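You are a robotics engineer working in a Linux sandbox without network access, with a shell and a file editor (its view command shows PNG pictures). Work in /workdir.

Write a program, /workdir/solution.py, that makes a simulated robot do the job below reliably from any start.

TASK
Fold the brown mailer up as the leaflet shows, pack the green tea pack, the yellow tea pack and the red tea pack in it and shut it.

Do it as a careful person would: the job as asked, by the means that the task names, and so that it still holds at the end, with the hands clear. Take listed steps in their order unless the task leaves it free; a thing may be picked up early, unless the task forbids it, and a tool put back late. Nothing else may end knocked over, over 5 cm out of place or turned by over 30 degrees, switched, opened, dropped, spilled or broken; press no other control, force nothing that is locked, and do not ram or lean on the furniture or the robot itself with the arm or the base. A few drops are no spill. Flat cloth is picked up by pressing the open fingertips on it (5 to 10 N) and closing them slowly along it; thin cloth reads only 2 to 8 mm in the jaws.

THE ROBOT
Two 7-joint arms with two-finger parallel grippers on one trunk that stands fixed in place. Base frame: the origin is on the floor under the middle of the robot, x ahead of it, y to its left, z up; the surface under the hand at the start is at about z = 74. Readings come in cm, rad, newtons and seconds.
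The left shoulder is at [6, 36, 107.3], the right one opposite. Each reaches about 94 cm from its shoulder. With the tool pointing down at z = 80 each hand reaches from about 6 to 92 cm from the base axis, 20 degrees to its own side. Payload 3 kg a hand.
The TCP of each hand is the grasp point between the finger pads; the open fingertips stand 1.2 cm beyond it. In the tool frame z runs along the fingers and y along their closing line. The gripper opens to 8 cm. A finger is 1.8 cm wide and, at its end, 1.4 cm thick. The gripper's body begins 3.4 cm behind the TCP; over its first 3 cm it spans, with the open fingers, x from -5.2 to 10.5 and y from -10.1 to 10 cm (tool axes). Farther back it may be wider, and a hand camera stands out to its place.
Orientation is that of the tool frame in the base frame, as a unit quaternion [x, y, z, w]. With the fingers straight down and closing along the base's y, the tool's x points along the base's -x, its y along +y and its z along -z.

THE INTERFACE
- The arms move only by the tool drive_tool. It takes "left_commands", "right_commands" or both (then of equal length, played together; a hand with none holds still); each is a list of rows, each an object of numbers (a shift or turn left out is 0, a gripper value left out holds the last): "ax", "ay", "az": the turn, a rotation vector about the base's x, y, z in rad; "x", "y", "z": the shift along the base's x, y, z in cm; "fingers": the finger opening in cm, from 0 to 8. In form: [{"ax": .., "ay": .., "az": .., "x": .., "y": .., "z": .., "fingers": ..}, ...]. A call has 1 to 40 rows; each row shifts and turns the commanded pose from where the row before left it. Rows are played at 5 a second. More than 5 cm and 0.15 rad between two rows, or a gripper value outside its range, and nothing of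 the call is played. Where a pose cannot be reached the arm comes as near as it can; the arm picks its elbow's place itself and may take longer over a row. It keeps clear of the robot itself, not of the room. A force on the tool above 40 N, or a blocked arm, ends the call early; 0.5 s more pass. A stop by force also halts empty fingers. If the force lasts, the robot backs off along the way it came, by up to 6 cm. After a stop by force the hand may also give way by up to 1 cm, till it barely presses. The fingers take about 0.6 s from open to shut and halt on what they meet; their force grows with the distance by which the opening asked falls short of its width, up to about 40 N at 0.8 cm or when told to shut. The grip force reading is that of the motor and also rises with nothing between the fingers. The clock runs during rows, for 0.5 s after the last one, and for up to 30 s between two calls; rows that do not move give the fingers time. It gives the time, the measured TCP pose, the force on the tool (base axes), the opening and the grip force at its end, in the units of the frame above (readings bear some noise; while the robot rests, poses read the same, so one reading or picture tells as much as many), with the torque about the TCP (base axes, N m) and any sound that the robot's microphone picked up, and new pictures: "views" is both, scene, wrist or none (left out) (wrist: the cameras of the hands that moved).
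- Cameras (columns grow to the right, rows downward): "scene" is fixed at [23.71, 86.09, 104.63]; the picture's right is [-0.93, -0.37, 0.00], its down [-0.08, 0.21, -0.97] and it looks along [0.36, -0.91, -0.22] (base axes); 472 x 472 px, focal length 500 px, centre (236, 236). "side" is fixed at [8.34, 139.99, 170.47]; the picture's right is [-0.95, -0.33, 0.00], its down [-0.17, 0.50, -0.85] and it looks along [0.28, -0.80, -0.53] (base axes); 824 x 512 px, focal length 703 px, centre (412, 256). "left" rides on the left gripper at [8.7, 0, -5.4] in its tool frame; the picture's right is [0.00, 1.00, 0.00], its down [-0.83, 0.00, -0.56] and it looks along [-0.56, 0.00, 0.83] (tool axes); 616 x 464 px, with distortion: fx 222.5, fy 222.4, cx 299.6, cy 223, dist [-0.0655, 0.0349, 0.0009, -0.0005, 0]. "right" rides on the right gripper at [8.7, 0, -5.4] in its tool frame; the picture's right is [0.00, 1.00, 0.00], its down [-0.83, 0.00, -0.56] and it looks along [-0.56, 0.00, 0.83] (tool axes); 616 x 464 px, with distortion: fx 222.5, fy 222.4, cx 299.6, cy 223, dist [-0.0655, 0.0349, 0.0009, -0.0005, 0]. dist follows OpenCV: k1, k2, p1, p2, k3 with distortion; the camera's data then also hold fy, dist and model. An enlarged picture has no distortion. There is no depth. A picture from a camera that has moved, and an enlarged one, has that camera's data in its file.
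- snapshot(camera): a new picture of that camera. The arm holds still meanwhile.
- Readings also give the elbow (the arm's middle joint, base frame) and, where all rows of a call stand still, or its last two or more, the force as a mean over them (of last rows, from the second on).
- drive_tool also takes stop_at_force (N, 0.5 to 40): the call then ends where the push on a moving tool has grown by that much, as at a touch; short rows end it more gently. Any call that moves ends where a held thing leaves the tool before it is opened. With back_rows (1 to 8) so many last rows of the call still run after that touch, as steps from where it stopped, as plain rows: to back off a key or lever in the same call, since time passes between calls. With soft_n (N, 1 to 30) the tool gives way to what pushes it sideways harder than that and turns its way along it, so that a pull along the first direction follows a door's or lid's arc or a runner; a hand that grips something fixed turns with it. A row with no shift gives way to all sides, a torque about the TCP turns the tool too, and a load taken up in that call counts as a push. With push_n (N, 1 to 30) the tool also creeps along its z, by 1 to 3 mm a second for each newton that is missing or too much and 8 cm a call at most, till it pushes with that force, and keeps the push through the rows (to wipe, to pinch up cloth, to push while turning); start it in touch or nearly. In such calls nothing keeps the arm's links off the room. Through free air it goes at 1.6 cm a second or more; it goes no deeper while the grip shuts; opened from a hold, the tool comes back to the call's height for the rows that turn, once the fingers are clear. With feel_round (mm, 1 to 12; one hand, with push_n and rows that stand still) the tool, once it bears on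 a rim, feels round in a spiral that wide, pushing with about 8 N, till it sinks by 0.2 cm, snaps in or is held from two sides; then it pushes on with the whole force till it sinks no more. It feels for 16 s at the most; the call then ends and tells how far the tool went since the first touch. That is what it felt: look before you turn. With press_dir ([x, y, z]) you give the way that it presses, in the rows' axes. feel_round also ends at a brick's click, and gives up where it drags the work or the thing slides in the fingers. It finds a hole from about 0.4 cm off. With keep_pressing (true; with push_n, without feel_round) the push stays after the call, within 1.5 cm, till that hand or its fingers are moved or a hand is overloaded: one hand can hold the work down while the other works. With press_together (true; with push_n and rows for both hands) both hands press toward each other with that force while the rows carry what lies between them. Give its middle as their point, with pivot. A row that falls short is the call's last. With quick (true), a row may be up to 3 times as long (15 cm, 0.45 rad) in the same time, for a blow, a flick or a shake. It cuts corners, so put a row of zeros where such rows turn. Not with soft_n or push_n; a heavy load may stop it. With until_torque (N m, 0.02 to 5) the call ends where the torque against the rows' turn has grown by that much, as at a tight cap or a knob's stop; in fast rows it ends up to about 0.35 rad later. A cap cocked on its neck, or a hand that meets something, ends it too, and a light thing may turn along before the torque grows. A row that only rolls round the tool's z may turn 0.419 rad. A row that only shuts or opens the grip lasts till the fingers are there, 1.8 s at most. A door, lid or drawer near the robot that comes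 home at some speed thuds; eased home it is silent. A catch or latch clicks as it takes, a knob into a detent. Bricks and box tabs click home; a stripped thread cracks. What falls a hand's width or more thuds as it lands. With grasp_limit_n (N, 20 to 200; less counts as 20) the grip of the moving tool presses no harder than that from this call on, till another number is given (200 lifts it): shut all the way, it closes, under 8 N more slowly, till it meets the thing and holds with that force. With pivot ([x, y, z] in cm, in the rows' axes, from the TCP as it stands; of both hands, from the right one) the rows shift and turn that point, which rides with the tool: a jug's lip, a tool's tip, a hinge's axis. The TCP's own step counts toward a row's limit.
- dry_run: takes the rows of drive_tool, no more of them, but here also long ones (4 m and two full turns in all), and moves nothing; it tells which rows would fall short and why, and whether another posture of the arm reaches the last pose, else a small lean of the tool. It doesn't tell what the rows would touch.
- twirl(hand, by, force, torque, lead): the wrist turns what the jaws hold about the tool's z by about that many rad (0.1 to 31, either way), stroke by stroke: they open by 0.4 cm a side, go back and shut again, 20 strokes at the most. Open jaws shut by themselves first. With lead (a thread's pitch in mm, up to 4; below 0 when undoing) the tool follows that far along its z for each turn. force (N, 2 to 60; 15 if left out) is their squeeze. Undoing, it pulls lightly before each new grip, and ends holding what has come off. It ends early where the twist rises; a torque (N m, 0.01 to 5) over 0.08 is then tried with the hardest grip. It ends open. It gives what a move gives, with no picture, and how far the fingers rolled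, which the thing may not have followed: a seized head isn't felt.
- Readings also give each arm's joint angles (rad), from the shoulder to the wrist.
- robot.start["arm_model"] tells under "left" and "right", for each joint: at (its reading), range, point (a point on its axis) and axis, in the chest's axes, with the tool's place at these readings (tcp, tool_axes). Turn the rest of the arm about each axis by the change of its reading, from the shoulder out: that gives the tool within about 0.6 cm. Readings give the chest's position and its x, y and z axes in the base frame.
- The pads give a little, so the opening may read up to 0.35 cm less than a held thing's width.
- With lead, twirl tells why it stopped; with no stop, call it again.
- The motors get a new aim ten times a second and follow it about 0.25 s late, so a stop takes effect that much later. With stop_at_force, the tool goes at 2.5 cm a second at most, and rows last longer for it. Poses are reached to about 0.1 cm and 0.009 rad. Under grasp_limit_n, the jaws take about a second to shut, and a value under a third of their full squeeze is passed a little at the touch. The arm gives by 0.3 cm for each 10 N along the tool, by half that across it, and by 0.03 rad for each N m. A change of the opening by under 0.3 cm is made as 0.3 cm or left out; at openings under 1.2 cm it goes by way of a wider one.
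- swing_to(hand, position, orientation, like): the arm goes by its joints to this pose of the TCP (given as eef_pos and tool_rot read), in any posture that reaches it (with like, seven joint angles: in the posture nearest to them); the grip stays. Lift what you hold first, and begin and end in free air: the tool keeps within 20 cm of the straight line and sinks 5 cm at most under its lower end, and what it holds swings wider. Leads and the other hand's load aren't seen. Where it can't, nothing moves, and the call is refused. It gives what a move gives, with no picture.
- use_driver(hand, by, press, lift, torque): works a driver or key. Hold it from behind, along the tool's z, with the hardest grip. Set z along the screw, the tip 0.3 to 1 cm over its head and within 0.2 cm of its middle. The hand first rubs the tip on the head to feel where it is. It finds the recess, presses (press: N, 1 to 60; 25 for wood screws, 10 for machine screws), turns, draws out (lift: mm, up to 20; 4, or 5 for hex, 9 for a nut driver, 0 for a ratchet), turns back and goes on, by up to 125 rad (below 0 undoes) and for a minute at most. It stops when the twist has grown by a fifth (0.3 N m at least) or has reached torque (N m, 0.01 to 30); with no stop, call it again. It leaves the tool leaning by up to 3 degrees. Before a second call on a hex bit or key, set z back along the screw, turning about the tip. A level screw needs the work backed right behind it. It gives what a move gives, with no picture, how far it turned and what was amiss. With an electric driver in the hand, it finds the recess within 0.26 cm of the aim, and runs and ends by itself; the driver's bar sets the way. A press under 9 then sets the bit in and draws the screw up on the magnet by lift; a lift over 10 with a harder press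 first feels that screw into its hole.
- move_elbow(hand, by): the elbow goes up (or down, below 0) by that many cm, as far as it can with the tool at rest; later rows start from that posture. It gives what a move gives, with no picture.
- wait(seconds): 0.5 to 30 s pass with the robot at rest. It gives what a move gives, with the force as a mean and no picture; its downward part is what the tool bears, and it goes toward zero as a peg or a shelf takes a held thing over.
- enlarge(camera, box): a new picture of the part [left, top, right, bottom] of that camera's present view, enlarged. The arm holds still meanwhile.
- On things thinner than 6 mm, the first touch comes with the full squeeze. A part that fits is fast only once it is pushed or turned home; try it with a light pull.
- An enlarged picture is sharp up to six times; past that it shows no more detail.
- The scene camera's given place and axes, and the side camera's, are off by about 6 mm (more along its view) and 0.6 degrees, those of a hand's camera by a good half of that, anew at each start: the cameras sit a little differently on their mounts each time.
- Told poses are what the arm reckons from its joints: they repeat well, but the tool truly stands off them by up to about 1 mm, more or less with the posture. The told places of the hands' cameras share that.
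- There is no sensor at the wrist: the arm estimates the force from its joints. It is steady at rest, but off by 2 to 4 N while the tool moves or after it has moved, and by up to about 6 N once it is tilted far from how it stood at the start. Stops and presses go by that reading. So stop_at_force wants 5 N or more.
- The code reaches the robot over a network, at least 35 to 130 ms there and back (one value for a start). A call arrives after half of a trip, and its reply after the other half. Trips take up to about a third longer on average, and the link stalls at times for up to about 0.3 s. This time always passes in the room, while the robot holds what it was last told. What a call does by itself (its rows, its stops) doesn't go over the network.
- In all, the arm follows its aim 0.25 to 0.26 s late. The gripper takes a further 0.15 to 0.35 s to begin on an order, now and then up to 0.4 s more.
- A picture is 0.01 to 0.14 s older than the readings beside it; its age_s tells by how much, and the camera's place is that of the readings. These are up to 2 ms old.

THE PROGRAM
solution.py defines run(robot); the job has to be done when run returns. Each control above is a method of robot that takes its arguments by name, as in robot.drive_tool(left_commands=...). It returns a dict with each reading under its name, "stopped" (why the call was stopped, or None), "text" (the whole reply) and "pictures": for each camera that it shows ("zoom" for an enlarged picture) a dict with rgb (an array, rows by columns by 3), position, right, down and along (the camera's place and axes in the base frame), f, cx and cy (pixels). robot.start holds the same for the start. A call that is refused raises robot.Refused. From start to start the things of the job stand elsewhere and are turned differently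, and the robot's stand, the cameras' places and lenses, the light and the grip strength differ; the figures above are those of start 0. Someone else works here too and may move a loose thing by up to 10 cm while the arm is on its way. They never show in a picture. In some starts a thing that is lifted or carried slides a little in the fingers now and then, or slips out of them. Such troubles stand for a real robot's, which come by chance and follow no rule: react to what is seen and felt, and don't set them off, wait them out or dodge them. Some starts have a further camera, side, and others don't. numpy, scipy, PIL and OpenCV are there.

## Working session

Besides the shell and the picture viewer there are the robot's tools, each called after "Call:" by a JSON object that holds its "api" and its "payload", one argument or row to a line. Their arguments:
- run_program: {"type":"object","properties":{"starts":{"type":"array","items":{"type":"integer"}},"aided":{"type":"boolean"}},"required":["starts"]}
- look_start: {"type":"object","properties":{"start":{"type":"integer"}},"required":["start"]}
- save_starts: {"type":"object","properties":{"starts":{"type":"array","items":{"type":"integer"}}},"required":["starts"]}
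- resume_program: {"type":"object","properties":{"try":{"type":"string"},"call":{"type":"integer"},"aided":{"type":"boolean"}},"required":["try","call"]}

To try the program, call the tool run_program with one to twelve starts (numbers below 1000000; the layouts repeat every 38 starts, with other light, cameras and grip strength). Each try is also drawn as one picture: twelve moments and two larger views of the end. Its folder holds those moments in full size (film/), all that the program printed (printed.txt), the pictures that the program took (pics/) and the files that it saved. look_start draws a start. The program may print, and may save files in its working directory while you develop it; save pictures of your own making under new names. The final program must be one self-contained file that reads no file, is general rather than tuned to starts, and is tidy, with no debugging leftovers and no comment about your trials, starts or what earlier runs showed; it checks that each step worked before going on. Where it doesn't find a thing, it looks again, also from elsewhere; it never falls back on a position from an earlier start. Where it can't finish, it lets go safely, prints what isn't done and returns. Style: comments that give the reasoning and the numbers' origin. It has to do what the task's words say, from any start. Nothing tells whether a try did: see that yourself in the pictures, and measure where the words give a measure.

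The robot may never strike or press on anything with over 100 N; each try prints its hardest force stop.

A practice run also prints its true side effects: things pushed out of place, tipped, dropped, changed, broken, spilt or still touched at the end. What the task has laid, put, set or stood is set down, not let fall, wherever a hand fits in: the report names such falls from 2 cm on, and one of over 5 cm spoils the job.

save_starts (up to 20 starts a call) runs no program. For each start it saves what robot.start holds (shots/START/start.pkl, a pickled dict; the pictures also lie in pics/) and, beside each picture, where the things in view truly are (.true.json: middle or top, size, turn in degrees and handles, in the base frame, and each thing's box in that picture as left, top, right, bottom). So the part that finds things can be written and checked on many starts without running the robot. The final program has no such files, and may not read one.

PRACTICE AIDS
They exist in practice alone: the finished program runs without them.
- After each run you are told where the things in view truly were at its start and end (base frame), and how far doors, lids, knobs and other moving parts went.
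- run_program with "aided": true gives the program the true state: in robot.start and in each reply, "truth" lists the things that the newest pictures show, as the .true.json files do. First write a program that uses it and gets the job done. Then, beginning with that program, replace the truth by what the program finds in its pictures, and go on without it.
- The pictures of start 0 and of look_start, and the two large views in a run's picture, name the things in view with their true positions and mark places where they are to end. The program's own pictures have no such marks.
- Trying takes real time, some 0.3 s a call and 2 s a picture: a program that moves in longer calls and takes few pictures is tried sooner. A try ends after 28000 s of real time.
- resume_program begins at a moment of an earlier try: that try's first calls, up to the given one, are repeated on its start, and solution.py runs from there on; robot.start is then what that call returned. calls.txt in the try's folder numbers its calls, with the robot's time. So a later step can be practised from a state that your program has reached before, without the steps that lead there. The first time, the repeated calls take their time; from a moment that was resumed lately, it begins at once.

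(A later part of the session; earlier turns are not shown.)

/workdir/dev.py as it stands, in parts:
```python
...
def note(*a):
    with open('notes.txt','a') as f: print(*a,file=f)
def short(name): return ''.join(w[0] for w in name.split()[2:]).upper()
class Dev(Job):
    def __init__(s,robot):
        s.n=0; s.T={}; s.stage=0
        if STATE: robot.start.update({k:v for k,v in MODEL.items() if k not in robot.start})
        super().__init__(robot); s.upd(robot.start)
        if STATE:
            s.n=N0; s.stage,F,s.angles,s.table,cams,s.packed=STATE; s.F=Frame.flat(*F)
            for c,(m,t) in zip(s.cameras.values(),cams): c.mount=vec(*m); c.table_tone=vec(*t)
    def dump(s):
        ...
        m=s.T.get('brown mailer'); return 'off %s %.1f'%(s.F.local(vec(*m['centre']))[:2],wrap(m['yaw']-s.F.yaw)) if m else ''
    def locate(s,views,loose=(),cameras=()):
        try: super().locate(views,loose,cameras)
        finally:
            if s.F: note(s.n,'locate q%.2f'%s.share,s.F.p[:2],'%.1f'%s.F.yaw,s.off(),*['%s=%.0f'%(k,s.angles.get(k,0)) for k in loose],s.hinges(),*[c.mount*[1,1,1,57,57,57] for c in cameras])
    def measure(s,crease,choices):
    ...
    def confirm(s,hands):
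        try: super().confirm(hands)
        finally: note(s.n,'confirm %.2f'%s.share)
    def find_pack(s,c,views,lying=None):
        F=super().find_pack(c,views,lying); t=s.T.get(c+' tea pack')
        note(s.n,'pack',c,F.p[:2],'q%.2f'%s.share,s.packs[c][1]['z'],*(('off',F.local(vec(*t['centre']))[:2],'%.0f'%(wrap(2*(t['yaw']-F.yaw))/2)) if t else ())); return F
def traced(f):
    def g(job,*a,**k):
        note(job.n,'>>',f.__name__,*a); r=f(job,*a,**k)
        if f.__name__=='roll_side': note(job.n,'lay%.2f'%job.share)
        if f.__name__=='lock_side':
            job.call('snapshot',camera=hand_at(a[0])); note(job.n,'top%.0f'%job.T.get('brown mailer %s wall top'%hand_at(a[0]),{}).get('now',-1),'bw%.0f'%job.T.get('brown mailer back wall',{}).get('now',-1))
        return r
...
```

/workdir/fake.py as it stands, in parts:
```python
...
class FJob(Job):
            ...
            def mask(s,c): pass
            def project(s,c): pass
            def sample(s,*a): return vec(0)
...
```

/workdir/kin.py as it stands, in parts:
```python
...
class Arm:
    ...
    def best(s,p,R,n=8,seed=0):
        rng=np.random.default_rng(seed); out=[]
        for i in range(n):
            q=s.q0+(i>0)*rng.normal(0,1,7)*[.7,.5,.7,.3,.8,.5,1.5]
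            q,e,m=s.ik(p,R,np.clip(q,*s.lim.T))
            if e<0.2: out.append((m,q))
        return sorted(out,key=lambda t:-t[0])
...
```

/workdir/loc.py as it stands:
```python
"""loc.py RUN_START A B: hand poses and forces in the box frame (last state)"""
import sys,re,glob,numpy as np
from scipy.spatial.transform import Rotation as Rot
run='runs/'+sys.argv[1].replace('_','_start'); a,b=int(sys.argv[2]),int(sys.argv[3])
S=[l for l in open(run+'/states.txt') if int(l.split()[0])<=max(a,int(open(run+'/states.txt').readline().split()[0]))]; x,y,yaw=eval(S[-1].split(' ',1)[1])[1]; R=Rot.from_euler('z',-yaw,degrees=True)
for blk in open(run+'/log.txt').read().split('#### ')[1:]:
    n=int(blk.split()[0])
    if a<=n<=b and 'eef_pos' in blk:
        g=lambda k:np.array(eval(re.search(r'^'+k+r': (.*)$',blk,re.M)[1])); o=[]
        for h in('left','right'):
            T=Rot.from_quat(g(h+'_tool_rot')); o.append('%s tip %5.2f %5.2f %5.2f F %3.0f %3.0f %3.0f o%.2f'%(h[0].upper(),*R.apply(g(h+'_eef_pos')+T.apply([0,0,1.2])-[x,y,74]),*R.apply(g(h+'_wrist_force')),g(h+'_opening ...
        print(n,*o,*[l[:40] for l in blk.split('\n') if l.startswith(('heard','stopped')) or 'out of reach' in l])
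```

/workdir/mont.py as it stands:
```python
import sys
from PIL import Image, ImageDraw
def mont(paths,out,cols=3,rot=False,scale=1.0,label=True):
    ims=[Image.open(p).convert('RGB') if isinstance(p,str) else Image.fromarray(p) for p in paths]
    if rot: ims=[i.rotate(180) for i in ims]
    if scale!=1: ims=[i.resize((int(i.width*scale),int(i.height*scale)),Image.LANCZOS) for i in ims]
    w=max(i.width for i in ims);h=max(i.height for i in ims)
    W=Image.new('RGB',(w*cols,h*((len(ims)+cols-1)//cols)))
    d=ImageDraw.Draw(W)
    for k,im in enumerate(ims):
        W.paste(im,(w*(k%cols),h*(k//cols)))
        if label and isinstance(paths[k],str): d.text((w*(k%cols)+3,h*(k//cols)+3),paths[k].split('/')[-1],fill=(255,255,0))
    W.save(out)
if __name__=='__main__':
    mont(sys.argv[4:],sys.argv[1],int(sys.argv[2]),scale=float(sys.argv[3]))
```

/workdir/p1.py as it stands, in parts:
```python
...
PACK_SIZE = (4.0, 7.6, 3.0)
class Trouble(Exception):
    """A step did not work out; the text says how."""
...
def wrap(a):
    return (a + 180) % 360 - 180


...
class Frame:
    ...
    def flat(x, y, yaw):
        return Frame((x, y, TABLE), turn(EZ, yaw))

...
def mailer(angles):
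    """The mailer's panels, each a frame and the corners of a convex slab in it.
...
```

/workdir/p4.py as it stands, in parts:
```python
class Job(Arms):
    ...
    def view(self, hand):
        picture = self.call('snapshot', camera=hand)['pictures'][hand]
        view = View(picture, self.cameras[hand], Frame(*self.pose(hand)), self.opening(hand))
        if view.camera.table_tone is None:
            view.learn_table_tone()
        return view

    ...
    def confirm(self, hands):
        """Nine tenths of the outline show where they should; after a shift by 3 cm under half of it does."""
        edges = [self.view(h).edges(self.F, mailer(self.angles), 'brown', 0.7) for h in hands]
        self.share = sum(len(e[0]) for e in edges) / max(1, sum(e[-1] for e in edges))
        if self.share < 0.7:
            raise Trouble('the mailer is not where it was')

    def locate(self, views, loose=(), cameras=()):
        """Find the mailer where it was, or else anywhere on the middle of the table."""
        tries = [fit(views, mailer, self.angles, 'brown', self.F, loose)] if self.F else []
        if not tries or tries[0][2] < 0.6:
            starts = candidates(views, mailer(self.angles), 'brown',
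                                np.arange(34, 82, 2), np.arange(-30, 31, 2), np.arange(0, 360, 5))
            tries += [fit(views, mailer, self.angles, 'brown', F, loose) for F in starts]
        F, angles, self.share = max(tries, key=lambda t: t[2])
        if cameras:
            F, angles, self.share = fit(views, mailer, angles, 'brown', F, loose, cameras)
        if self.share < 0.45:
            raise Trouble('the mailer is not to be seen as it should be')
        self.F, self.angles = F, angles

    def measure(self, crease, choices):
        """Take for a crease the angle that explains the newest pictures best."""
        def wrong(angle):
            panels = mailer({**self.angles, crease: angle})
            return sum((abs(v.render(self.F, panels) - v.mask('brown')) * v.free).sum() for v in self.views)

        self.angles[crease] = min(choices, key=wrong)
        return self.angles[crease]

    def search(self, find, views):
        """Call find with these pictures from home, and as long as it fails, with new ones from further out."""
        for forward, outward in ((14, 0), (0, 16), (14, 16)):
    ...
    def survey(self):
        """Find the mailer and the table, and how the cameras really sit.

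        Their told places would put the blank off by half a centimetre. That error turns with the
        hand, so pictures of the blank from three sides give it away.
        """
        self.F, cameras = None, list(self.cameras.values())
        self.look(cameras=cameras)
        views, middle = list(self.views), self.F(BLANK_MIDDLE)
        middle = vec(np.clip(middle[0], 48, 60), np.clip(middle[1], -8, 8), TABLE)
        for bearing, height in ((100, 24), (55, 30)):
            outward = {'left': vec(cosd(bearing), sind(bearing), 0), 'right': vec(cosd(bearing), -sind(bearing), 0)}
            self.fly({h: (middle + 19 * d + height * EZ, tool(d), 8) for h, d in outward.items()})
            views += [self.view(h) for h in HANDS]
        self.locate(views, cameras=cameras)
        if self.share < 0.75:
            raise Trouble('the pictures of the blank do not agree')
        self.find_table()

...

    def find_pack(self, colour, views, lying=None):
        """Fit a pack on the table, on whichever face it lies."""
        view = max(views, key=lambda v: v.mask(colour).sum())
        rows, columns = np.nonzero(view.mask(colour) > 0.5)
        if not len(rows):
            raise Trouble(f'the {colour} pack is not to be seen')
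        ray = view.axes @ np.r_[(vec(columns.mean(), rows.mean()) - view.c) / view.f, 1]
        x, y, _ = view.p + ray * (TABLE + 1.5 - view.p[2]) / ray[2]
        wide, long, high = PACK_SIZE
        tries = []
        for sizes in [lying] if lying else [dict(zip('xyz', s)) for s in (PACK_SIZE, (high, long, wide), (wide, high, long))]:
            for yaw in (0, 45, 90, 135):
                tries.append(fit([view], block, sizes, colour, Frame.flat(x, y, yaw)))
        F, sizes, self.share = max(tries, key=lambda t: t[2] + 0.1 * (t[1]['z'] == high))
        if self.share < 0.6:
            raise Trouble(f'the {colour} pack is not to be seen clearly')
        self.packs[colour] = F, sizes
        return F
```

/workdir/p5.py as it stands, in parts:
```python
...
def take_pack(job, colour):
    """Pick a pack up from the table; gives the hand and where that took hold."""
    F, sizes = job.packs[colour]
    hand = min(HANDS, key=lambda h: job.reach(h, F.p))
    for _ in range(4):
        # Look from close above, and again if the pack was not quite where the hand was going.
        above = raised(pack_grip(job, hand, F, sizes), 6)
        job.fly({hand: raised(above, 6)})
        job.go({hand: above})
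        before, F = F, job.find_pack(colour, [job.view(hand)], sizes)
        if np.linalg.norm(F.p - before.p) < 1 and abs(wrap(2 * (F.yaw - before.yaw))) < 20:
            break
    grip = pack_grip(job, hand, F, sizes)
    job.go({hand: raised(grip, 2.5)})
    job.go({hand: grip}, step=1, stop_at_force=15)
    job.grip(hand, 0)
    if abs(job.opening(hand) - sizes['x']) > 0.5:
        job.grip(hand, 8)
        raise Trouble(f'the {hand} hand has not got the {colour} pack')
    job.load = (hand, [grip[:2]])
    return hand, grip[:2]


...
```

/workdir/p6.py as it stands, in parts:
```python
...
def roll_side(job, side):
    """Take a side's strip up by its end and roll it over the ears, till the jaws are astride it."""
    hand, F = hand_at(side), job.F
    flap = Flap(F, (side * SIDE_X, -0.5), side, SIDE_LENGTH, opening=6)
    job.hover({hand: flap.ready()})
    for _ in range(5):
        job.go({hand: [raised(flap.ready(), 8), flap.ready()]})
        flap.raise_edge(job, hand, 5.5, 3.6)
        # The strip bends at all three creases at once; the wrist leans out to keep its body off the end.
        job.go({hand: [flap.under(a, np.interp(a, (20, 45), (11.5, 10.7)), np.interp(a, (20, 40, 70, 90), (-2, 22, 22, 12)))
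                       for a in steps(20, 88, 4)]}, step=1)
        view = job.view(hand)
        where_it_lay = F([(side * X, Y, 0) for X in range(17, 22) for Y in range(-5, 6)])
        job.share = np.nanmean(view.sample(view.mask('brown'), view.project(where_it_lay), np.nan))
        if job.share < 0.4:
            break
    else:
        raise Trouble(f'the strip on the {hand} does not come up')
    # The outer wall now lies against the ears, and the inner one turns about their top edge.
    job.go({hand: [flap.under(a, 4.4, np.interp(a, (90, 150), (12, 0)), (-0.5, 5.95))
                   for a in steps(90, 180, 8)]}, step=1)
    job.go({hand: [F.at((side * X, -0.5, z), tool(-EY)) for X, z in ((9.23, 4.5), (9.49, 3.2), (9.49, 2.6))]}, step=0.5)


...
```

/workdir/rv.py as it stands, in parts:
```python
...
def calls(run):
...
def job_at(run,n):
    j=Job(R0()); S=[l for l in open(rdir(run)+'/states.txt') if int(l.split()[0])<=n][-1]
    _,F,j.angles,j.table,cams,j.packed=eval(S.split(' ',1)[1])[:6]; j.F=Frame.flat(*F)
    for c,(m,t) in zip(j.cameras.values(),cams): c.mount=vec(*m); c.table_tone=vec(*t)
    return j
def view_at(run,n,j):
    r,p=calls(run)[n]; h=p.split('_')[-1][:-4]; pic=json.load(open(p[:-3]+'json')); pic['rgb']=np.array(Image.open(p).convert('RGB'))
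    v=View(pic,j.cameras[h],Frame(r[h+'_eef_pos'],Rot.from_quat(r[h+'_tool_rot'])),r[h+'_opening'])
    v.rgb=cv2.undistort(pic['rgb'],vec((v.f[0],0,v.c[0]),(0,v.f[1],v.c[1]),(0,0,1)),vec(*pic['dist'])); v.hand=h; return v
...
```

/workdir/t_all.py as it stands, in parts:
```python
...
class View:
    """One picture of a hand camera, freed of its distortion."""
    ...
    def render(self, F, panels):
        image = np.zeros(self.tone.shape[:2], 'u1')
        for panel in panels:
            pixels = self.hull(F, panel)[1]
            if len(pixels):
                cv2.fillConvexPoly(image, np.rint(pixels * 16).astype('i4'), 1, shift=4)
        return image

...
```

View /workdir/m1.png

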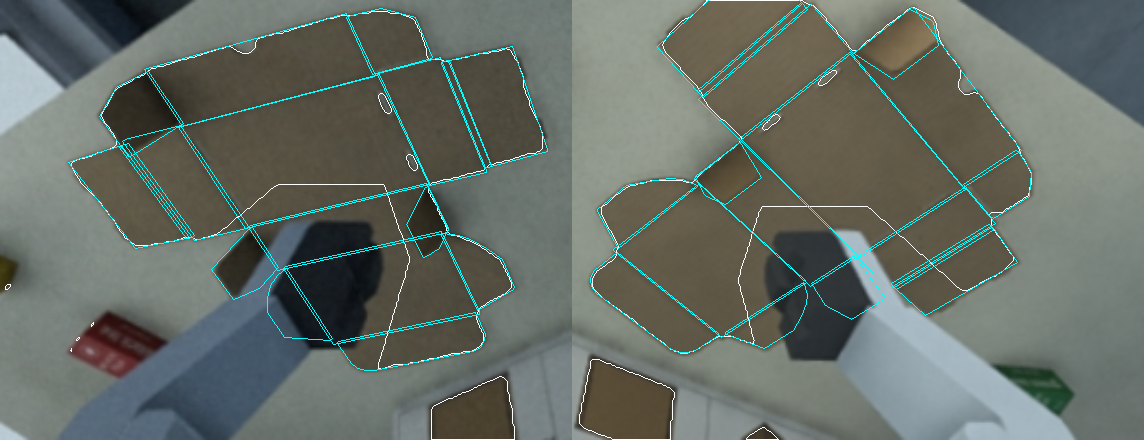

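```bash
cd /workdir && for f in $(grep -l "left the tool" runs/*/notes.txt); do d=$(basename $(dirname $f)); for n in $(grep "left the tool" $f | cut -d' ' -f1); do echo "$d $n: $(awk -v n=$n '$1<=n && $2==">>"{l=$0} END{print l}' $f) | $(python loc.py ${d/_start/_} $((n-1)) $n 2>/dev/null | awk '{ if ($0 ~ /stopped/) print $0}' | cut -c1-100)"; done; done 2>&1 | tail -40
```

```text
082_start19 483: 453 >> shut_lid | 483 L tip -28.83 -14.01 31.78 F   0  -0   1 o7.97 R tip -0.08 -1.64  8.65 F   1   0   1 o6.53 stoppe
084_start12 379: 379 >> let_go | 379 L tip -28.81 -10.15 31.75 F   0  -1  -0 o8.00 R tip 27.01  2.51  6.08 F   0   1   0 o0.00 stoppe
109_start17 209: 208 >> let_go | 209 L tip -8.12 -5.94  1.57 F  -1   1   2 o0.27 R tip  9.58 -0.47  8.04 F  -0   1  -2 o1.59 stopped 
109_start18 195: 194 >> let_go | 195 L tip -8.43 -5.94  1.66 F   0   1   2 o0.28 R tip  9.55 -0.44  8.05 F   0   1   1 o1.61 stopped 
109_start21 194: 192 >> let_go | 194 L tip -8.28 -5.85  1.79 F  -0  -2   1 o3.88 R tip  9.53 -0.48  7.96 F  -1   2   1 o1.61 stopped 
115_start22 259: 259 >> let_go | 259 L tip -26.92  2.45  5.97 F   1  -0   1 o0.00 R tip 30.74  5.58 31.85 F  -3   0   0 o7.99 stopped
115_start27 26: 26 >> let_go | 26 L tip -14.76 -14.16 31.84 F  -2  -2   0 o8.01 R tip 34.31 32.68  3.07 F  -1  -2  -2 o0.00 stopped
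115_start28 39: 39 >> let_go | 39 L tip -21.30 19.19 31.78 F  -1   0  -1 o8.01 R tip  0.82 -32.61  3.07 F  -1   1  -1 o0.00 stopped
115_start28 325: 325 >> let_go | 325 L tip -29.86 -10.88 31.79 F  -2   1  -1 o8.01 R tip 29.99 15.34  6.03 F   1  -1  -2 o0.00 stoppe
116_start32 40: 40 >> let_go | 40 L tip -23.06 -14.98 31.83 F   3   0   1 o8.01 R tip 32.78 19.70  3.07 F  -0  -2   1 o0.00 stopped
```

```bash
cd /workdir && for x in "084_12 375 379" "115_22 255 259" "115_27 23 26" "115_28 36 39" "115_28 321 325" "116_32 37 40"; do set -- $x; echo "== $x"; python loc.py $1 $2 $3 | cut -c1-125; python nv.py $1 $2 -a | grep -m3 -E "moved|left the" | cut -c1-150; sed -n "$(($3-2)),$3p" runs/${1/_/_start}/calls.txt | tr '\n' ' '; echo; done 2>&1
```

```text
== 084_12 375 379
375 L tip -28.80 -10.15 31.76 F   1  -2  -0 o8.00 R tip 28.27 31.00  4.08 F  -0   0   2 o5.54
376 L tip -28.81 -10.16 31.76 F   1  -2  -0 o8.00 R tip 28.24 31.00  1.58 F  -1  -0   1 o5.54
377 L tip -28.80 -10.15 31.76 F   1  -2  -0 o8.00 R tip 28.24 31.00  1.58 F  -1  -0   0 o3.82
378 L tip -28.81 -10.16 31.76 F  -0  -1  -0 o8.00 R tip 28.22 31.03  6.09 F  -2  -1  -0 o3.82
379 L tip -28.81 -10.15 31.75 F   0  -1  -0 o8.00 R tip 27.01  2.51  6.08 F   0   1   0 o0.00 stopped in row 13 (right hand):
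378 moved red tea pack [75.8,-34.0,75.5] [75.8,-34.0,80.0] 90.0 0
379 moved red tea pack [75.8,-34.0,80.0] [51.6,-27.2,75.5] 78.0 0
379 ~ stopped in row 13 (right hand): the held thing left the tool; the commanded pose is now the measured one
377 704.5 s drive_tool 378 705.7 s drive_tool 379 708.7 s drive_tool 
== 115_22 255 259
255 L tip -27.41 20.31  4.02 F   0   1   1 o5.48 R tip 30.74  5.60 31.85 F  -3   0   0 o7.99
256 L tip -27.43 20.33  1.51 F   1   0   2 o5.48 R tip 30.74  5.59 31.85 F  -3   0   0 o7.99
257 L tip -27.43 20.34  1.52 F   1  -0   2 o3.89 R tip 30.75  5.59 31.85 F  -3   0   0 o7.99
258 L tip -27.46 20.36  6.02 F   2   0   0 o3.89 R tip 30.75  5.59 31.84 F  -3   0   0 o7.99
259 L tip -26.92  2.45  5.97 F   1  -0   1 o0.00 R tip 30.74  5.58 31.85 F  -3   0   0 o7.99 stopped in row 7 (left hand): th
258 moved green tea pack [78.2,21.3,75.5] [78.2,21.3,80.0] 49.0 0
259 moved green tea pack [78.2,21.3,80.0] [64.3,24.9,75.5] 71.0 0
259 ~ stopped in row 7 (left hand): the held thing left the tool; the commanded pose is now the measured one
257 528.8 s drive_tool 258 530.1 s drive_tool 259 532.0 s drive_tool 
== 115_27 23 26
23 L tip -14.74 -14.15 31.85 F  -2  -2   1 o8.01 R tip 21.30 24.16  4.06 F   1  -1  -2 o5.49
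24 L tip -14.74 -14.15 31.85 F  -2  -2   1 o8.01 R tip 21.26 24.16  1.58 F  -0  -0  -1 o5.49
25 L tip -14.75 -14.15 31.85 F  -2  -2   1 o8.01 R tip 21.27 24.16  1.59 F  -0  -0  -1 o3.90
26 L tip -14.76 -14.16 31.84 F  -2  -2   0 o8.01 R tip 34.31 32.68  3.07 F  -1  -2  -2 o0.00 stopped in row 7 (right hand): t
26 moved yellow tea pack [63.9,-18.9,75.5] [64.3,-29.2,75.5] 147.0 0
26 ~ stopped in row 7 (right hand): the held thing left the tool; the commanded pose is now the measured one
39 moved yellow tea pack [64.5,-29.3,75.5] [65.1,-31.9,77.0] 147.0 0
24 32.5 s drive_tool 25 34.5 s drive_tool 26 36.3 s drive_tool 
== 115_28 36 39
36 L tip -21.30 19.19 31.78 F   1   2  -2 o8.01 R tip -2.39 -24.96  4.04 F  -0  -1   1 o5.49
37 L tip -21.30 19.19 31.78 F   0   1  -2 o8.01 R tip -2.42 -24.92  1.51 F   1   0   0 o5.49
38 L tip -21.30 19.19 31.78 F   1   1  -2 o8.01 R tip -2.41 -24.92  1.52 F   1   0   0 o3.90
39 L tip -21.30 19.19 31.78 F  -1   0  -1 o8.01 R tip  0.82 -32.61  3.07 F  -1   1  -1 o0.00 stopped in row 4 (right hand): t
39 moved yellow tea pack [49.1,-16.7,75.5] [49.3,-20.4,75.5] 150.0 0
39 ~ stopped in row 4 (right hand): the held thing left the tool; the commanded pose is now the measured one
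52 moved yellow tea pack [49.5,-20.5,75.5] [49.1,-37.1,80.0] 150.0 0
37 59.1 s drive_tool 38 61.3 s drive_tool 39 62.7 s drive_tool 
== 115_28 321 325
322 L tip -29.86 -10.88 31.79 F  -1   1  -1 o8.01 R tip 29.98 15.34  4.05 F   0  -1   1 o5.51
323 L tip -29.86 -10.87 31.79 F  -1   1  -1 o8.01 R tip 29.95 15.36  1.58 F   1  -0   1 o5.51
324 L tip -29.86 -10.88 31.79 F  -1   1  -1 o8.01 R tip 29.95 15.36  1.59 F   1  -0   1 o3.90
325 L tip -29.86 -10.88 31.79 F  -2   1  -1 o8.01 R tip 29.99 15.34  6.03 F   1  -1  -2 o0.00 stopped in row 3 (right hand): 
325 ~ stopped in row 3 (right hand): the held thing left the tool; the commanded pose is now the measured one
342 moved red tea pack [58.8,-32.9,75.5] [58.8,-32.9,80.0] -93.0 0
343 moved red tea pack [58.8,-32.9,80.0] [46.9,-27.2,80.0] -105.0 0
323 638.0 s drive_tool 324 640.0 s drive_tool 325 641.1 s drive_tool 
== 116_32 37 40
37 L tip -23.09 -14.99 31.82 F   2   1   1 o8.01 R tip 24.56 14.77  4.04 F  -1  -0   0 o5.46
38 L tip -23.09 -15.01 31.83 F   2   1   1 o8.01 R tip 24.57 14.79  1.58 F   0  -0   1 o5.46
39 L tip -23.09 -15.00 31.83 F   2   1   1 o8.01 R tip 24.55 14.78  1.58 F   0  -0   1 o3.85
40 L tip -23.06 -14.98 31.83 F   3   0   1 o8.01 R tip 32.78 19.70  3.07 F  -0  -2   1 o0.00 stopped in row 6 (right hand): t
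40 moved red tea pack [64.4,-22.9,75.5] [66.1,-29.7,75.5] -86.0 0
40 ~ stopped in row 6 (right hand): the held thing left the tool; the commanded pose is now the measured one
52 moved red tea pack [66.1,-29.8,75.5] [66.8,-32.0,77.0] -86.0 0
38 59.8 s drive_tool 39 61.7 s drive_tool 40 63.5 s drive_tool 
```

```bash
cd /workdir && cat > t.py <<'E'
from rv import *
import os
wide,long,high=PACK_SIZE
S=[dict(zip('xyz', s)) for s in (PACK_SIZE,(high,long,wide),(wide,high,long))]
for d in sorted(glob.glob('runs/11[56]_*'))[int(sys.argv[1])::2]:
    run=d[5:].replace('_start','_'); C=calls(run); out=[]
    L=[l.split() for l in open(d+'/notes.txt')]
    for l in L:
        if l[1]=='pack' and C[int(l[0])][1]:
            n=int(l[0]); r=C[n][0]; h=C[n][1].split('_')[-1][:-4]
            if r[h+'_eef_pos'][2]>90: continue
            j=job_at(run,n); v=view_at(run,n,j); q=[]
            for s in S:
                try: j.find_pack(l[2],[v],s)
                except Trouble: pass
                q.append(j.share)
            out.append('%s%d:%s'%(l[2][0],n,'/'.join('%.0f'%(100*x) for x in q)))
    print(run,*out,flush=True)
E
(python t.py 0 > /tmp/a.txt 2>&1 & python t.py 1 > /tmp/b.txt 2>&1; wait); cat /tmp/a.txt /tmp/b.txt
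```

```text
115_18 g19:100/47/48 g240:100/47/46 y264:100/47/65 y281:100/57/69 y284:100/46/43 r314:100/46/47
115_22 y18:100/44/52 g35:100/41/46 g254:100/41/45 g272:100/47/45 y296:100/47/50 r326:100/49/51
115_24 g17:100/49/48 g237:100/46/49 y260:100/46/56 r290:100/46/52
115_28 r19:100/44/50 y35:100/46/51 y48:100/44/50 g268:100/47/43 y291:100/46/49 r321:100/44/49 r338:100/46/50
116_30 g18:100/43/42 r34:100/46/39 y51:100/49/50 g291:100/43/44 y314:100/47/45 r344:100/43/45
116_32 y19:100/47/50 r36:100/43/45 r48:100/47/46 g266:100/44/54 y289:100/46/47 r319:100/47/40
116_34 g220:100/46/47 y244:100/43/46 r274:100/49/50
116_36 y20:100/49/51 r36:100/46/47 g53:100/46/43 g274:100/49/41 y298:100/46/50 r328:100/44/52
115_21 r17:100/49/50 g238:100/46/55 y262:100/43/47 r292:100/46/49
115_23 g17:100/47/43 r34:100/44/43 y50:100/46/43 g269:100/49/46 y293:100/44/43 r323:100/47/44
115_27 y19:100/67/42 y22:100/47/44 y35:100/46/41 r51:100/49/50 g269:100/46/47 y293:100/46/41 r323:100/49/49
115_29 g17:100/44/49 y33:100/47/46 r50:100/44/47 g272:100/44/57 y295:100/44/48 r325:100/46/47
116_31 r23:100/43/47 g40:100/47/46 g260:100/46/47 y284:100/43/49 r314:100/49/48
116_33 g17:100/44/40 y34:100/47/46 r51:100/46/48 g273:100/44/45 y297:100/46/47 r327:100/47/48
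116_35 r18:100/46/51 y35:100/46/53 g256:100/49/46 y280:100/46/56 r310:100/44/50
116_37 g17:100/47/49 y34:100/43/46 r51:100/44/44 g282:100/47/49 y306:100/46/46 r336:100/46/49
```

```bash
cd /workdir && python - <<'E'
import re
def sub(f,a,b):
    s=open(f).read(); assert s.count(a)==1,(f,a,s.count(a)); open(f,'w').write(s.replace(a,b))
sub('p4.py','''        self.share = sum(len(e[0]) for e in edges) / max(1, sum(e[-1] for e in edges))
        if self.share < 0.7:
''','''        if sum(len(e[0]) for e in edges) < 0.7 * max(1, sum(e[-1] for e in edges)):
''')
sub('p4.py','''    def locate(self, views, loose=(), cameras=()):
        """Find the mailer where it was, or else anywhere on the middle of the table."""
''','''    def locate(self, views, loose=(), cameras=(), least=0.45):
        """Find the mailer where it was, or else anywhere on the middle of the table.

        A right fit finds 0.7 to 0.95 of the outline, a wrong one about 0.3.
        """
''')
sub('p4.py','''        F, angles, self.share = max(tries, key=lambda t: t[2])
        if cameras:
            F, angles, self.share = fit(views, mailer, angles, 'brown', F, loose, cameras)
        if self.share < 0.45:
''','''        F, angles, share = max(tries, key=lambda t: t[2])
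        if cameras:
            F, angles, share = fit(views, mailer, angles, 'brown', F, loose, cameras)
        if share < least:
''')
sub('p4.py','''        self.locate(views, cameras=cameras)
        if self.share < 0.75:
            raise Trouble('the pictures of the blank do not agree')
''','''        self.locate(views, cameras=cameras, least=0.75)
''')
sub('p4.py','''        """Take for a crease the angle that explains the newest pictures best."""
        def wrong(angle):
            panels = mailer({**self.angles, crease: angle})
            return sum((abs(v.render(self.F, panels) - v.mask('brown')) * v.free).sum() for v in self.views)
''','''        """Take for a crease the angle that explains the newest pictures best.

        A panel's outline shifts by some 10 pixels a degree, unless it stands before other card.
        One pixel a degree then decides for the angle that it should have.
        """
        def wrong(angle):
            panels = mailer({**self.angles, crease: angle})
            return sum((abs(v.render(self.F, panels) - v.mask('brown')) * v.free).sum() for v in self.views) \\
                + abs(angle - self.angles.get(crease, 0))
''')
sub('p4.py','''    def find_pack(self, colour, views, lying=None):
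        """Fit a pack on the table, on whichever face it lies."""
''','''    def find_pack(self, colour, views):
        """Fit a pack on the table, on whichever face it lies; gives its frame and its sizes in that."""
''')
sub('p4.py','''        tries = []
        for sizes in [lying] if lying else [dict(zip('xyz', s)) for s in (PACK_SIZE, (high, long, wide), (wide, high, long))]:
            for yaw in (0, 45, 90, 135):
                tries.append(fit([view], block, sizes, colour, Frame.flat(x, y, yaw)))
        F, sizes, self.share = max(tries, key=lambda t: t[2] + 0.1 * (t[1]['z'] == high))
        if self.share < 0.6:
            raise Trouble(f'the {colour} pack is not to be seen clearly')
        self.packs[colour] = F, sizes
        return F
''','''        tries = [fit([view], block, dict(zip('xyz', sizes)), colour, Frame.flat(x, y, yaw))
                 for sizes in (PACK_SIZE, (high, long, wide), (wide, high, long)) for yaw in (0, 45, 90, 135)]
        F, sizes, share = max(tries, key=lambda t: t[2] + 0.1 * (t[1]['z'] == high))
        if share < 0.6:
            raise Trouble(f'the {colour} pack is not to be seen clearly')
        self.packs[colour] = F, sizes
        return F, sizes
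''')
sub('p5.py','''        before, F = F, job.find_pack(colour, [job.view(hand)], sizes)
        if np.linalg.norm(F.p - before.p) < 1 and abs(wrap(2 * (F.yaw - before.yaw))) < 20:
''','''        before = F
        F, sizes = job.find_pack(colour, [job.view(hand)])
        if np.linalg.norm(F.p - before.p) < 1 and abs(wrap(2 * (F.yaw - before.yaw))) < 20:
''')
sub('p6.py','''        job.share = np.nanmean(view.sample(view.mask('brown'), view.project(where_it_lay), np.nan))
        if job.share < 0.4:
''','''        if np.nanmean(view.sample(view.mask('brown'), view.project(where_it_lay), np.nan)) < 0.4:
''')
sub('dev.py','''    def locate(s,views,loose=(),cameras=()):
        try: super().locate(views,loose,cameras)
        finally:
            if s.F: note(s.n,'locate q%.2f'%s.share,''','''    def locate(s,views,loose=(),cameras=(),**k):
        Q.clear()
        try: super().locate(views,loose,cameras,**k)
        finally:
            if s.F: note(s.n,'locate q%.2f'%(Q[-1] if cameras else max(Q)),''')
sub('dev.py','''        try: super().confirm(hands)
        finally: note(s.n,'confirm %.2f'%s.share)
    def find_pack(s,c,views,lying=None):
        F=super().find_pack(c,views,lying); t=s.T.get(c+' tea pack')
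        note(s.n,'pack',c,F.p[:2],'q%.2f'%s.share,''','''        E.clear()
        try: super().confirm(hands)
        finally: note(s.n,'confirm %.2f'%(sum(len(e[0]) for e in E)/max(1,sum(e[-1] for e in E))))
    def find_pack(s,c,views):
        Q.clear(); F,sz=super().find_pack(c,views); t=s.T.get(c+' tea pack')
        note(s.n,'pack',c,F.p[:2],'q%.2f'%max(Q),''')
sub('dev.py',"if t else ())); return F\n","if t else ())); return F,sz\n")
sub('dev.py',"        if f.__name__=='roll_side': note(job.n,'lay%.2f'%job.share)\n","")
sub('dev.py',"class Dev(Job):","""Q=[]; E=[]; fit0=fit; edges0=View.edges
def fit(*a,**k): r=fit0(*a,**k); Q.append(r[2]); return r
def edges1(*a): r=edges0(*a); E.append(r); del E[:-4]; return r
View.edges=edges1
class Dev(Job):""")
E
grep -n "share" p*.py | head -20; grep -n "find_pack" p*.py
```

```text
p3.py:131:        share = level[rows, k] / np.maximum(level[rows, k] - level[rows, k + 1], 1e-6)
p3.py:132:        edge = line[rows, k] + share[:, None] * (line[rows, k + 1] - line[rows, k])
p3.py:149:    points = np.vstack([G(share * V + (1 - share) * V.mean(0))[::2] for G, V in panels for share in (0.85, 0.4)])
p3.py:166:    angles and the share of the outline that was found within 0.25 cm.
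p4.py:72:        F, angles, share = max(tries, key=lambda t: t[2])
p4.py:74:            F, angles, share = fit(views, mailer, angles, 'brown', F, loose, cameras)
p4.py:75:        if share < least:
p4.py:165:        F, sizes, share = max(tries, key=lambda t: t[2] + 0.1 * (t[1]['z'] == high))
p4.py:166:        if share < 0.6:
p4.py:154:    def find_pack(self, colour, views):
p5.py:23:        F, sizes = job.find_pack(colour, [job.view(hand)])
p5.py:294:        job.search(partial(job.find_pack, colour), job.views)
p6.py:169:        job.search(partial(job.find_pack, waiting[0]), [job.view(h) for h in HANDS])
```

```bash
cd /workdir && ./mk dev && python -c "
import ast;ast.parse(open('solution.py').read())"
```

```text
(no output)
```

Call:
{"api": "run_program", "payload": {
  "starts": [39,41,42,43,44,45,46,47,48,49],
  "aided": true
}}

```text
start 39: the program ran to its end; ended at 933 s after 467 calls; force stops 0; side effects: none; picture: runs/117_start39/film.png
truly, at the start (base frame, cm): brown mailer middle [47.0, -4.7, 74.1], turned -88.0 degrees; green tea pack middle [62.0, 18.1, 75.5], turned -130.0 degrees; brown mailer inside top [47.4, -4.7, 74.3], turned -88.0 degrees; yellow tea pack middle [37.3, -37.8, 75.5], turned -11.0 degrees; red tea pack middle [64.0, -23.4, 75.5], turned 84.0 degrees; brown mailer left lid wing middle [64.1, 6.8, 74.1], turned to 0.0 degrees (shut 90.0, open 0.0); brown mailer left back ear middle [55.2, 7.8, 74.1], turned to 0.0 degrees (shut 90.0, open 0.0); brown mailer right inner wall middle [47.7, -23.8, 74.1], turned to 0.0 degrees (shut 90.0, open 0.0); brown mailer right wall top middle [47.6, -20.6, 74.1], turned to 0.0 degrees (shut 90.0, open 0.0); brown mailer left inner wall middle [46.2, 14.5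, 74.1], turned to 0.0 degrees (shut 90.0, open 0.0); brown mailer left wall top middle [46.4, 11.3, 74.1], turned to 0.0 degrees (shut 90.0, open 0.0); leaflet middle [87.7, -3.2, 87.3], turned -87.0 degrees; brown mailer left outer wall middle [46.5, 8.1, 74.1], turned to -0.0 degrees (shut 90.0, open 0.0); brown mailer right outer wall middle [47.5, -17.4, 74.1], turned to -0.0 degrees (shut 90.0, open 0.0); brown mailer lid middle [64.4, -4.0, 74.1], turned to -0.0 degrees (shut 90.0, open 0.0); brown mailer tuck flap middle [72.7, -3.7, 74.1], turned to -0.0 degrees (shut 90.0, open 0.0)
truly, at the end (base frame, cm): brown mailer middle [51.7, -0.5, 74.1], turned -104.0 degrees; green tea pack middle [53.3, 5.3, 75.8], turned -104.0 degrees; brown mailer inside top [52.1, -0.6, 74.3], turned -104.0 degrees; yellow tea pack middle [51.8, 1.3, 75.8], turned -105.0 degrees; red tea pack middle [50.6, -4.5, 75.8], turned 75.0 degrees; brown mailer right wall top middle [49.3, -9.7, 80.0], turned to 88.4 degrees (shut 90.0, open 0.0); brown mailer left wall top middle [54.1, 8.7, 80.0], turned to 87.9 degrees (shut 90.0, open 0.0); brown mailer right outer wall middle [49.2, -10.0, 77.1], turned to 89.5 degrees (shut 90.0, open 0.0); brown mailer right back ear middle [52.4, -10.5, 76.9], turned to 89.5 degrees (shut 90.0, open 0.0); brown mailer right lid wing middle [49.5, -8.8, 77.7], turned to 93.1 degrees (shut 90.0, open 0.0); brown mailer right inner wall middle [49.4, -9.3, 77.1], turned to 90.9 degrees (shut 90.0, open 0.0); brown mailer left front ear middle [50.8, 9.5, 77.0], turned to 89.5 degrees (shut 90.0, open 0.0); brown mailer right front ear middle [46.1, -8.9, 77.0], turned to 89.5 degrees (shut 90.0, open 0.0); brown mailer left outer wall middle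 [54.1, 9.0, 77.1], turned to 89.5 degrees (shut 90.0, open 0.0); brown mailer left lid wing middle [53.8, 7.8, 77.7], turned to 93.6 degrees (shut 90.0, open 0.0); brown mailer left inner wall middle [54.0, 8.4, 77.1], turned to 91.4 degrees (shut 90.0, open 0.0)
truly, parts that move: brown mailer left lid wing turns from 90 (shut) to 0 (open) degrees: 0 at the start, 0 to 159.7 on the way, 93.6 at the end; brown mailer left back ear turns from 90 (shut) to 0 (open) degrees: 0 at the start, 0 to 157.8 on the way, 89.5 at the end; brown mailer right inner wall turns from 90 (shut) to 0 (open) degrees: 0 at the start, 0 to 111.5 on the way, 90.9 at the end; brown mailer right wall top turns from 90 (shut) to 0 (open) degrees: 0 at the start, 0 to 90.1 on the way, 88.4 at the end; brown mailer left inner wall turns from 90 (shut) to 0 (open) degrees: 0 at the start, 0 to 110.1 on the way, 91.4 at the end; brown mailer left wall top turns from 90 (shut) to 0 (open) degrees: 0 at the start, -0.1 to 89.9 on the way, 87.9 at the end; brown mailer left outer wall turns from 90 (shut) to 0 (open) degrees: -0 at the start, -0 to 90.3 on the way, 89.5 at the end; brown mailer right outer wall turns from 90 (shut) to 0 (open) degrees: -0 at the start, -0 to 90 on the way, 89.5 at the end
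Trying again, as the right hand has not got the yellow pack.
done 467

start 41: the program ran to its end; ended at 902 s after 454 calls; force stops 0; side effects: none; picture: runs/117_start41/film.png
truly, at the start (base frame, cm): brown mailer middle [47.5, 0.8, 74.1], turned -92.0 degrees; green tea pack middle [53.7, 28.7, 75.5], turned -91.0 degrees; brown mailer inside top [47.9, 0.8, 74.3], turned -92.0 degrees; yellow tea pack middle [42.1, -27.5, 75.5], turned 102.0 degrees; red tea pack middle [55.7, -27.3, 75.5], turned -172.0 degrees; brown mailer left back ear middle [56.6, 12.6, 74.1], turned to 0.0 degrees (shut 90.0, open 0.0); brown mailer left lid wing middle [65.5, 11.0, 74.1], turned to 0.0 degrees (shut 90.0, open 0.0); brown mailer left inner wall middle [48.2, 20.0, 74.1], turned to 0.0 degrees (shut 90.0, open 0.0); brown mailer left wall top middle [48.1, 16.8, 74.1], turned to 0.0 degrees (shut 90.0, open 0.0); brown mailer left outer wall middle [48.0, 13.6, 74.1], turned to -0.0 degrees (shut 90.0, open 0.0); brown mailer lid middle [64.9, 0.1, 74.1], turned to -0.0 degrees (shut 90.0, open 0.0); brown mailer back wall middle [56.3, 0.5, 74.1], turned to -0.0 degrees (shut 90.0, open 0.0); leaflet middle [87.5, 6.8, 87.3], turned -92.0 degrees; brown mailer left front ear middle [39.3, 13.3, 74.1], turned to -0.0 degrees (shut 90.0, open 0.0); brown mailer tuck flap middle [73.2, -0.2, 74.1], turned to -0.0 degrees (shut 90.0, open 0.0); brown mailer right inner wall middle [46.7, -18.3, 74.1], turned to 0.0 degrees (shut 90.0, open 0.0)
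truly, at the end (base frame, cm): brown mailer middle [50.1, -0.7, 74.1], turned -103.0 degrees; green tea pack middle [51.5, 5.2, 75.8], turned -102.0 degrees; brown mailer inside top [50.5, -0.8, 74.3], turned -103.0 degrees; yellow tea pack middle [50.5, 1.1, 75.8], turned 78.0 degrees; red tea pack middle [48.9, -4.8, 75.8], turned 78.0 degrees; brown mailer right wall top middle [48.0, -10.0, 80.0], turned to 88.8 degrees (shut 90.0, open 0.0); brown mailer left wall top middle [52.2, 8.6, 80.0], turned to 89.1 degrees (shut 90.0, open 0.0); brown mailer right outer wall middle [47.9, -10.3, 77.1], turned to 89.5 degrees (shut 90.0, open 0.0); brown mailer right back ear middle [51.1, -10.7, 76.9], turned to 89.5 degrees (shut 90.0, open 0.0); brown mailer right lid wing middle [48.2, -9.1, 77.6], turned to 93.1 degrees (shut 90.0, open 0.0); brown mailer right inner wall middle [48.1, -9.6, 77.1], turned to 90.5 degrees (shut 90.0, open 0.0); brown mailer left front ear middle [49.0, 9.3, 77.0], turned to 89.5 degrees (shut 90.0, open 0.0); brown mailer right front ear middle [44.7, -9.2, 77.0], turned to 89.5 degrees (shut 90.0, open 0.0); brown mailer left outer wall middle [52.3, 8.9, 77.1], turned to 89.5 degrees (shut 90.0, open 0.0); brown mailer left lid wing middle [52.0, 7.7, 77.6], turned to 92.3 degrees (shut 90.0, open 0.0); brown mailer left inner wall middle [52.1, 8.2, 77.1], turned to 90.2 degrees (shut 90.0, open 0.0)
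truly, parts that move: brown mailer left back ear turns from 90 (shut) to 0 (open) degrees: 0 at the start, 0 to 158.2 on the way, 89.5 at the end; brown mailer left lid wing turns from 90 (shut) to 0 (open) degrees: 0 at the start, 0 to 157 on the way, 92.3 at the end; brown mailer left inner wall turns from 90 (shut) to 0 (open) degrees: 0 at the start, 0 to 107.4 on the way, 90.2 at the end; brown mailer left wall top turns from 90 (shut) to 0 (open) degrees: 0 at the start, 0 to 99.1 on the way, 89.1 at the end; brown mailer left outer wall turns from 90 (shut) to 0 (open) degrees: -0 at the start, -0 to 90.4 on the way, 89.5 at the end; brown mailer lid turns from 90 (shut) to 0 (open) degrees: -0 at the start, -1.5 to 90.8 on the way, 90.8 at the end; brown mailer back wall turns from 90 (shut) to 0 (open) degrees: -0 at the start, -0 to 91.3 on the way, 91.2 at the end; brown mailer left front ear turns from 90 (shut) to 0 (open) degrees: -0 at the start, -0.6 to 158 on the way, 89.5 at the end
done 454

start 42: the program ran to its end; ended at 1046 s after 500 calls; force stops 0; side effects: none; picture: runs/117_start42/film.png
truly, at the start (base frame, cm): brown mailer middle [59.9, 8.0, 74.1], turned 1.0 degrees; green tea pack middle [45.6, 41.2, 75.5], turned -51.0 degrees; brown mailer inside top [59.9, 8.4, 74.3], turned 1.0 degrees; yellow tea pack middle [48.0, -24.5, 75.5], turned 66.0 degrees; red tea pack middle [41.0, -8.4, 75.5], turned -149.0 degrees; brown mailer left lid wing middle [48.8, 25.4, 74.1], turned to 0.0 degrees (shut 90.0, open 0.0); brown mailer lid middle [59.6, 25.4, 74.1], turned to -0.0 degrees (shut 90.0, open 0.0); brown mailer left back ear middle [47.7, 16.4, 74.1], turned to 0.0 degrees (shut 90.0, open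 0.0); brown mailer tuck flap middle [59.5, 33.7, 74.1], turned to -0.0 degrees (shut 90.0, open 0.0); brown mailer back wall middle [59.8, 16.8, 74.1], turned to -0.0 degrees (shut 90.0, open 0.0); brown mailer left outer wall middle [47.1, 7.8, 74.1], turned to -0.0 degrees (shut 90.0, open 0.0); brown mailer front wall middle [60.0, -0.8, 74.1], turned to 0.0 degrees (shut 90.0, open 0.0); brown mailer left wall top middle [43.9, 7.7, 74.1], turned to 0.0 degrees (shut 90.0, open 0.0); brown mailer right lid wing middle [70.5, 25.7, 74.1], turned to 0.0 degrees (shut 90.0, open 0.0); brown mailer left inner wall middle [40.7, 7.7, 74.1], turned to 0.0 degrees (shut 90.0, open 0.0); brown mailer left front ear middle [47.9, -0.9, 74.1], turned to -0.0 degrees (shut 90.0, open 0.0)
truly, at the end (base frame, cm): brown mailer middle [54.2, -0.7, 74.1], turned -106.0 degrees; green tea pack middle [55.8, 5.2, 75.8], turned -108.0 degrees; brown mailer inside top [54.6, -0.8, 74.3], turned -106.0 degrees; yellow tea pack middle [54.7, 1.0, 75.8], turned 74.0 degrees; red tea pack middle [53.1, -4.8, 75.8], turned -106.0 degrees; brown mailer right wall top middle [51.6, -9.8, 80.0], turned to 88.9 degrees (shut 90.0, open 0.0); brown mailer left wall top middle [56.8, 8.5, 80.0], turned to 88.5 degrees (shut 90.0, open 0.0); brown mailer right outer wall middle [51.5, -10.1, 77.1], turned to 89.5 degrees (shut 90.0, open 0.0); brown mailer right back ear middle [54.7, -10.7, 76.9], turned to 89.5 degrees (shut 90.0, open 0.0); brown mailer right lid wing middle [51.8, -9.0, 77.6], turned to 92.2 degrees (shut 90.0, open 0.0); brown mailer right inner wall middle [51.7, -9.5, 77.1], turned to 90.3 degrees (shut 90.0, open 0.0); brown mailer left front ear middle [53.6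, 9.4, 77.0], turned to 89.5 degrees (shut 90.0, open 0.0); brown mailer right front ear middle [48.4, -8.9, 77.0], turned to 89.5 degrees (shut 90.0, open 0.0); brown mailer left outer wall middle [56.9, 8.8, 77.1], turned to 89.5 degrees (shut 90.0, open 0.0); brown mailer left lid wing middle [56.6, 7.6, 77.6], turned to 91.7 degrees (shut 90.0, open 0.0); brown mailer left inner wall middle [56.7, 8.1, 77.1], turned to 90.8 degrees (shut 90.0, open 0.0)
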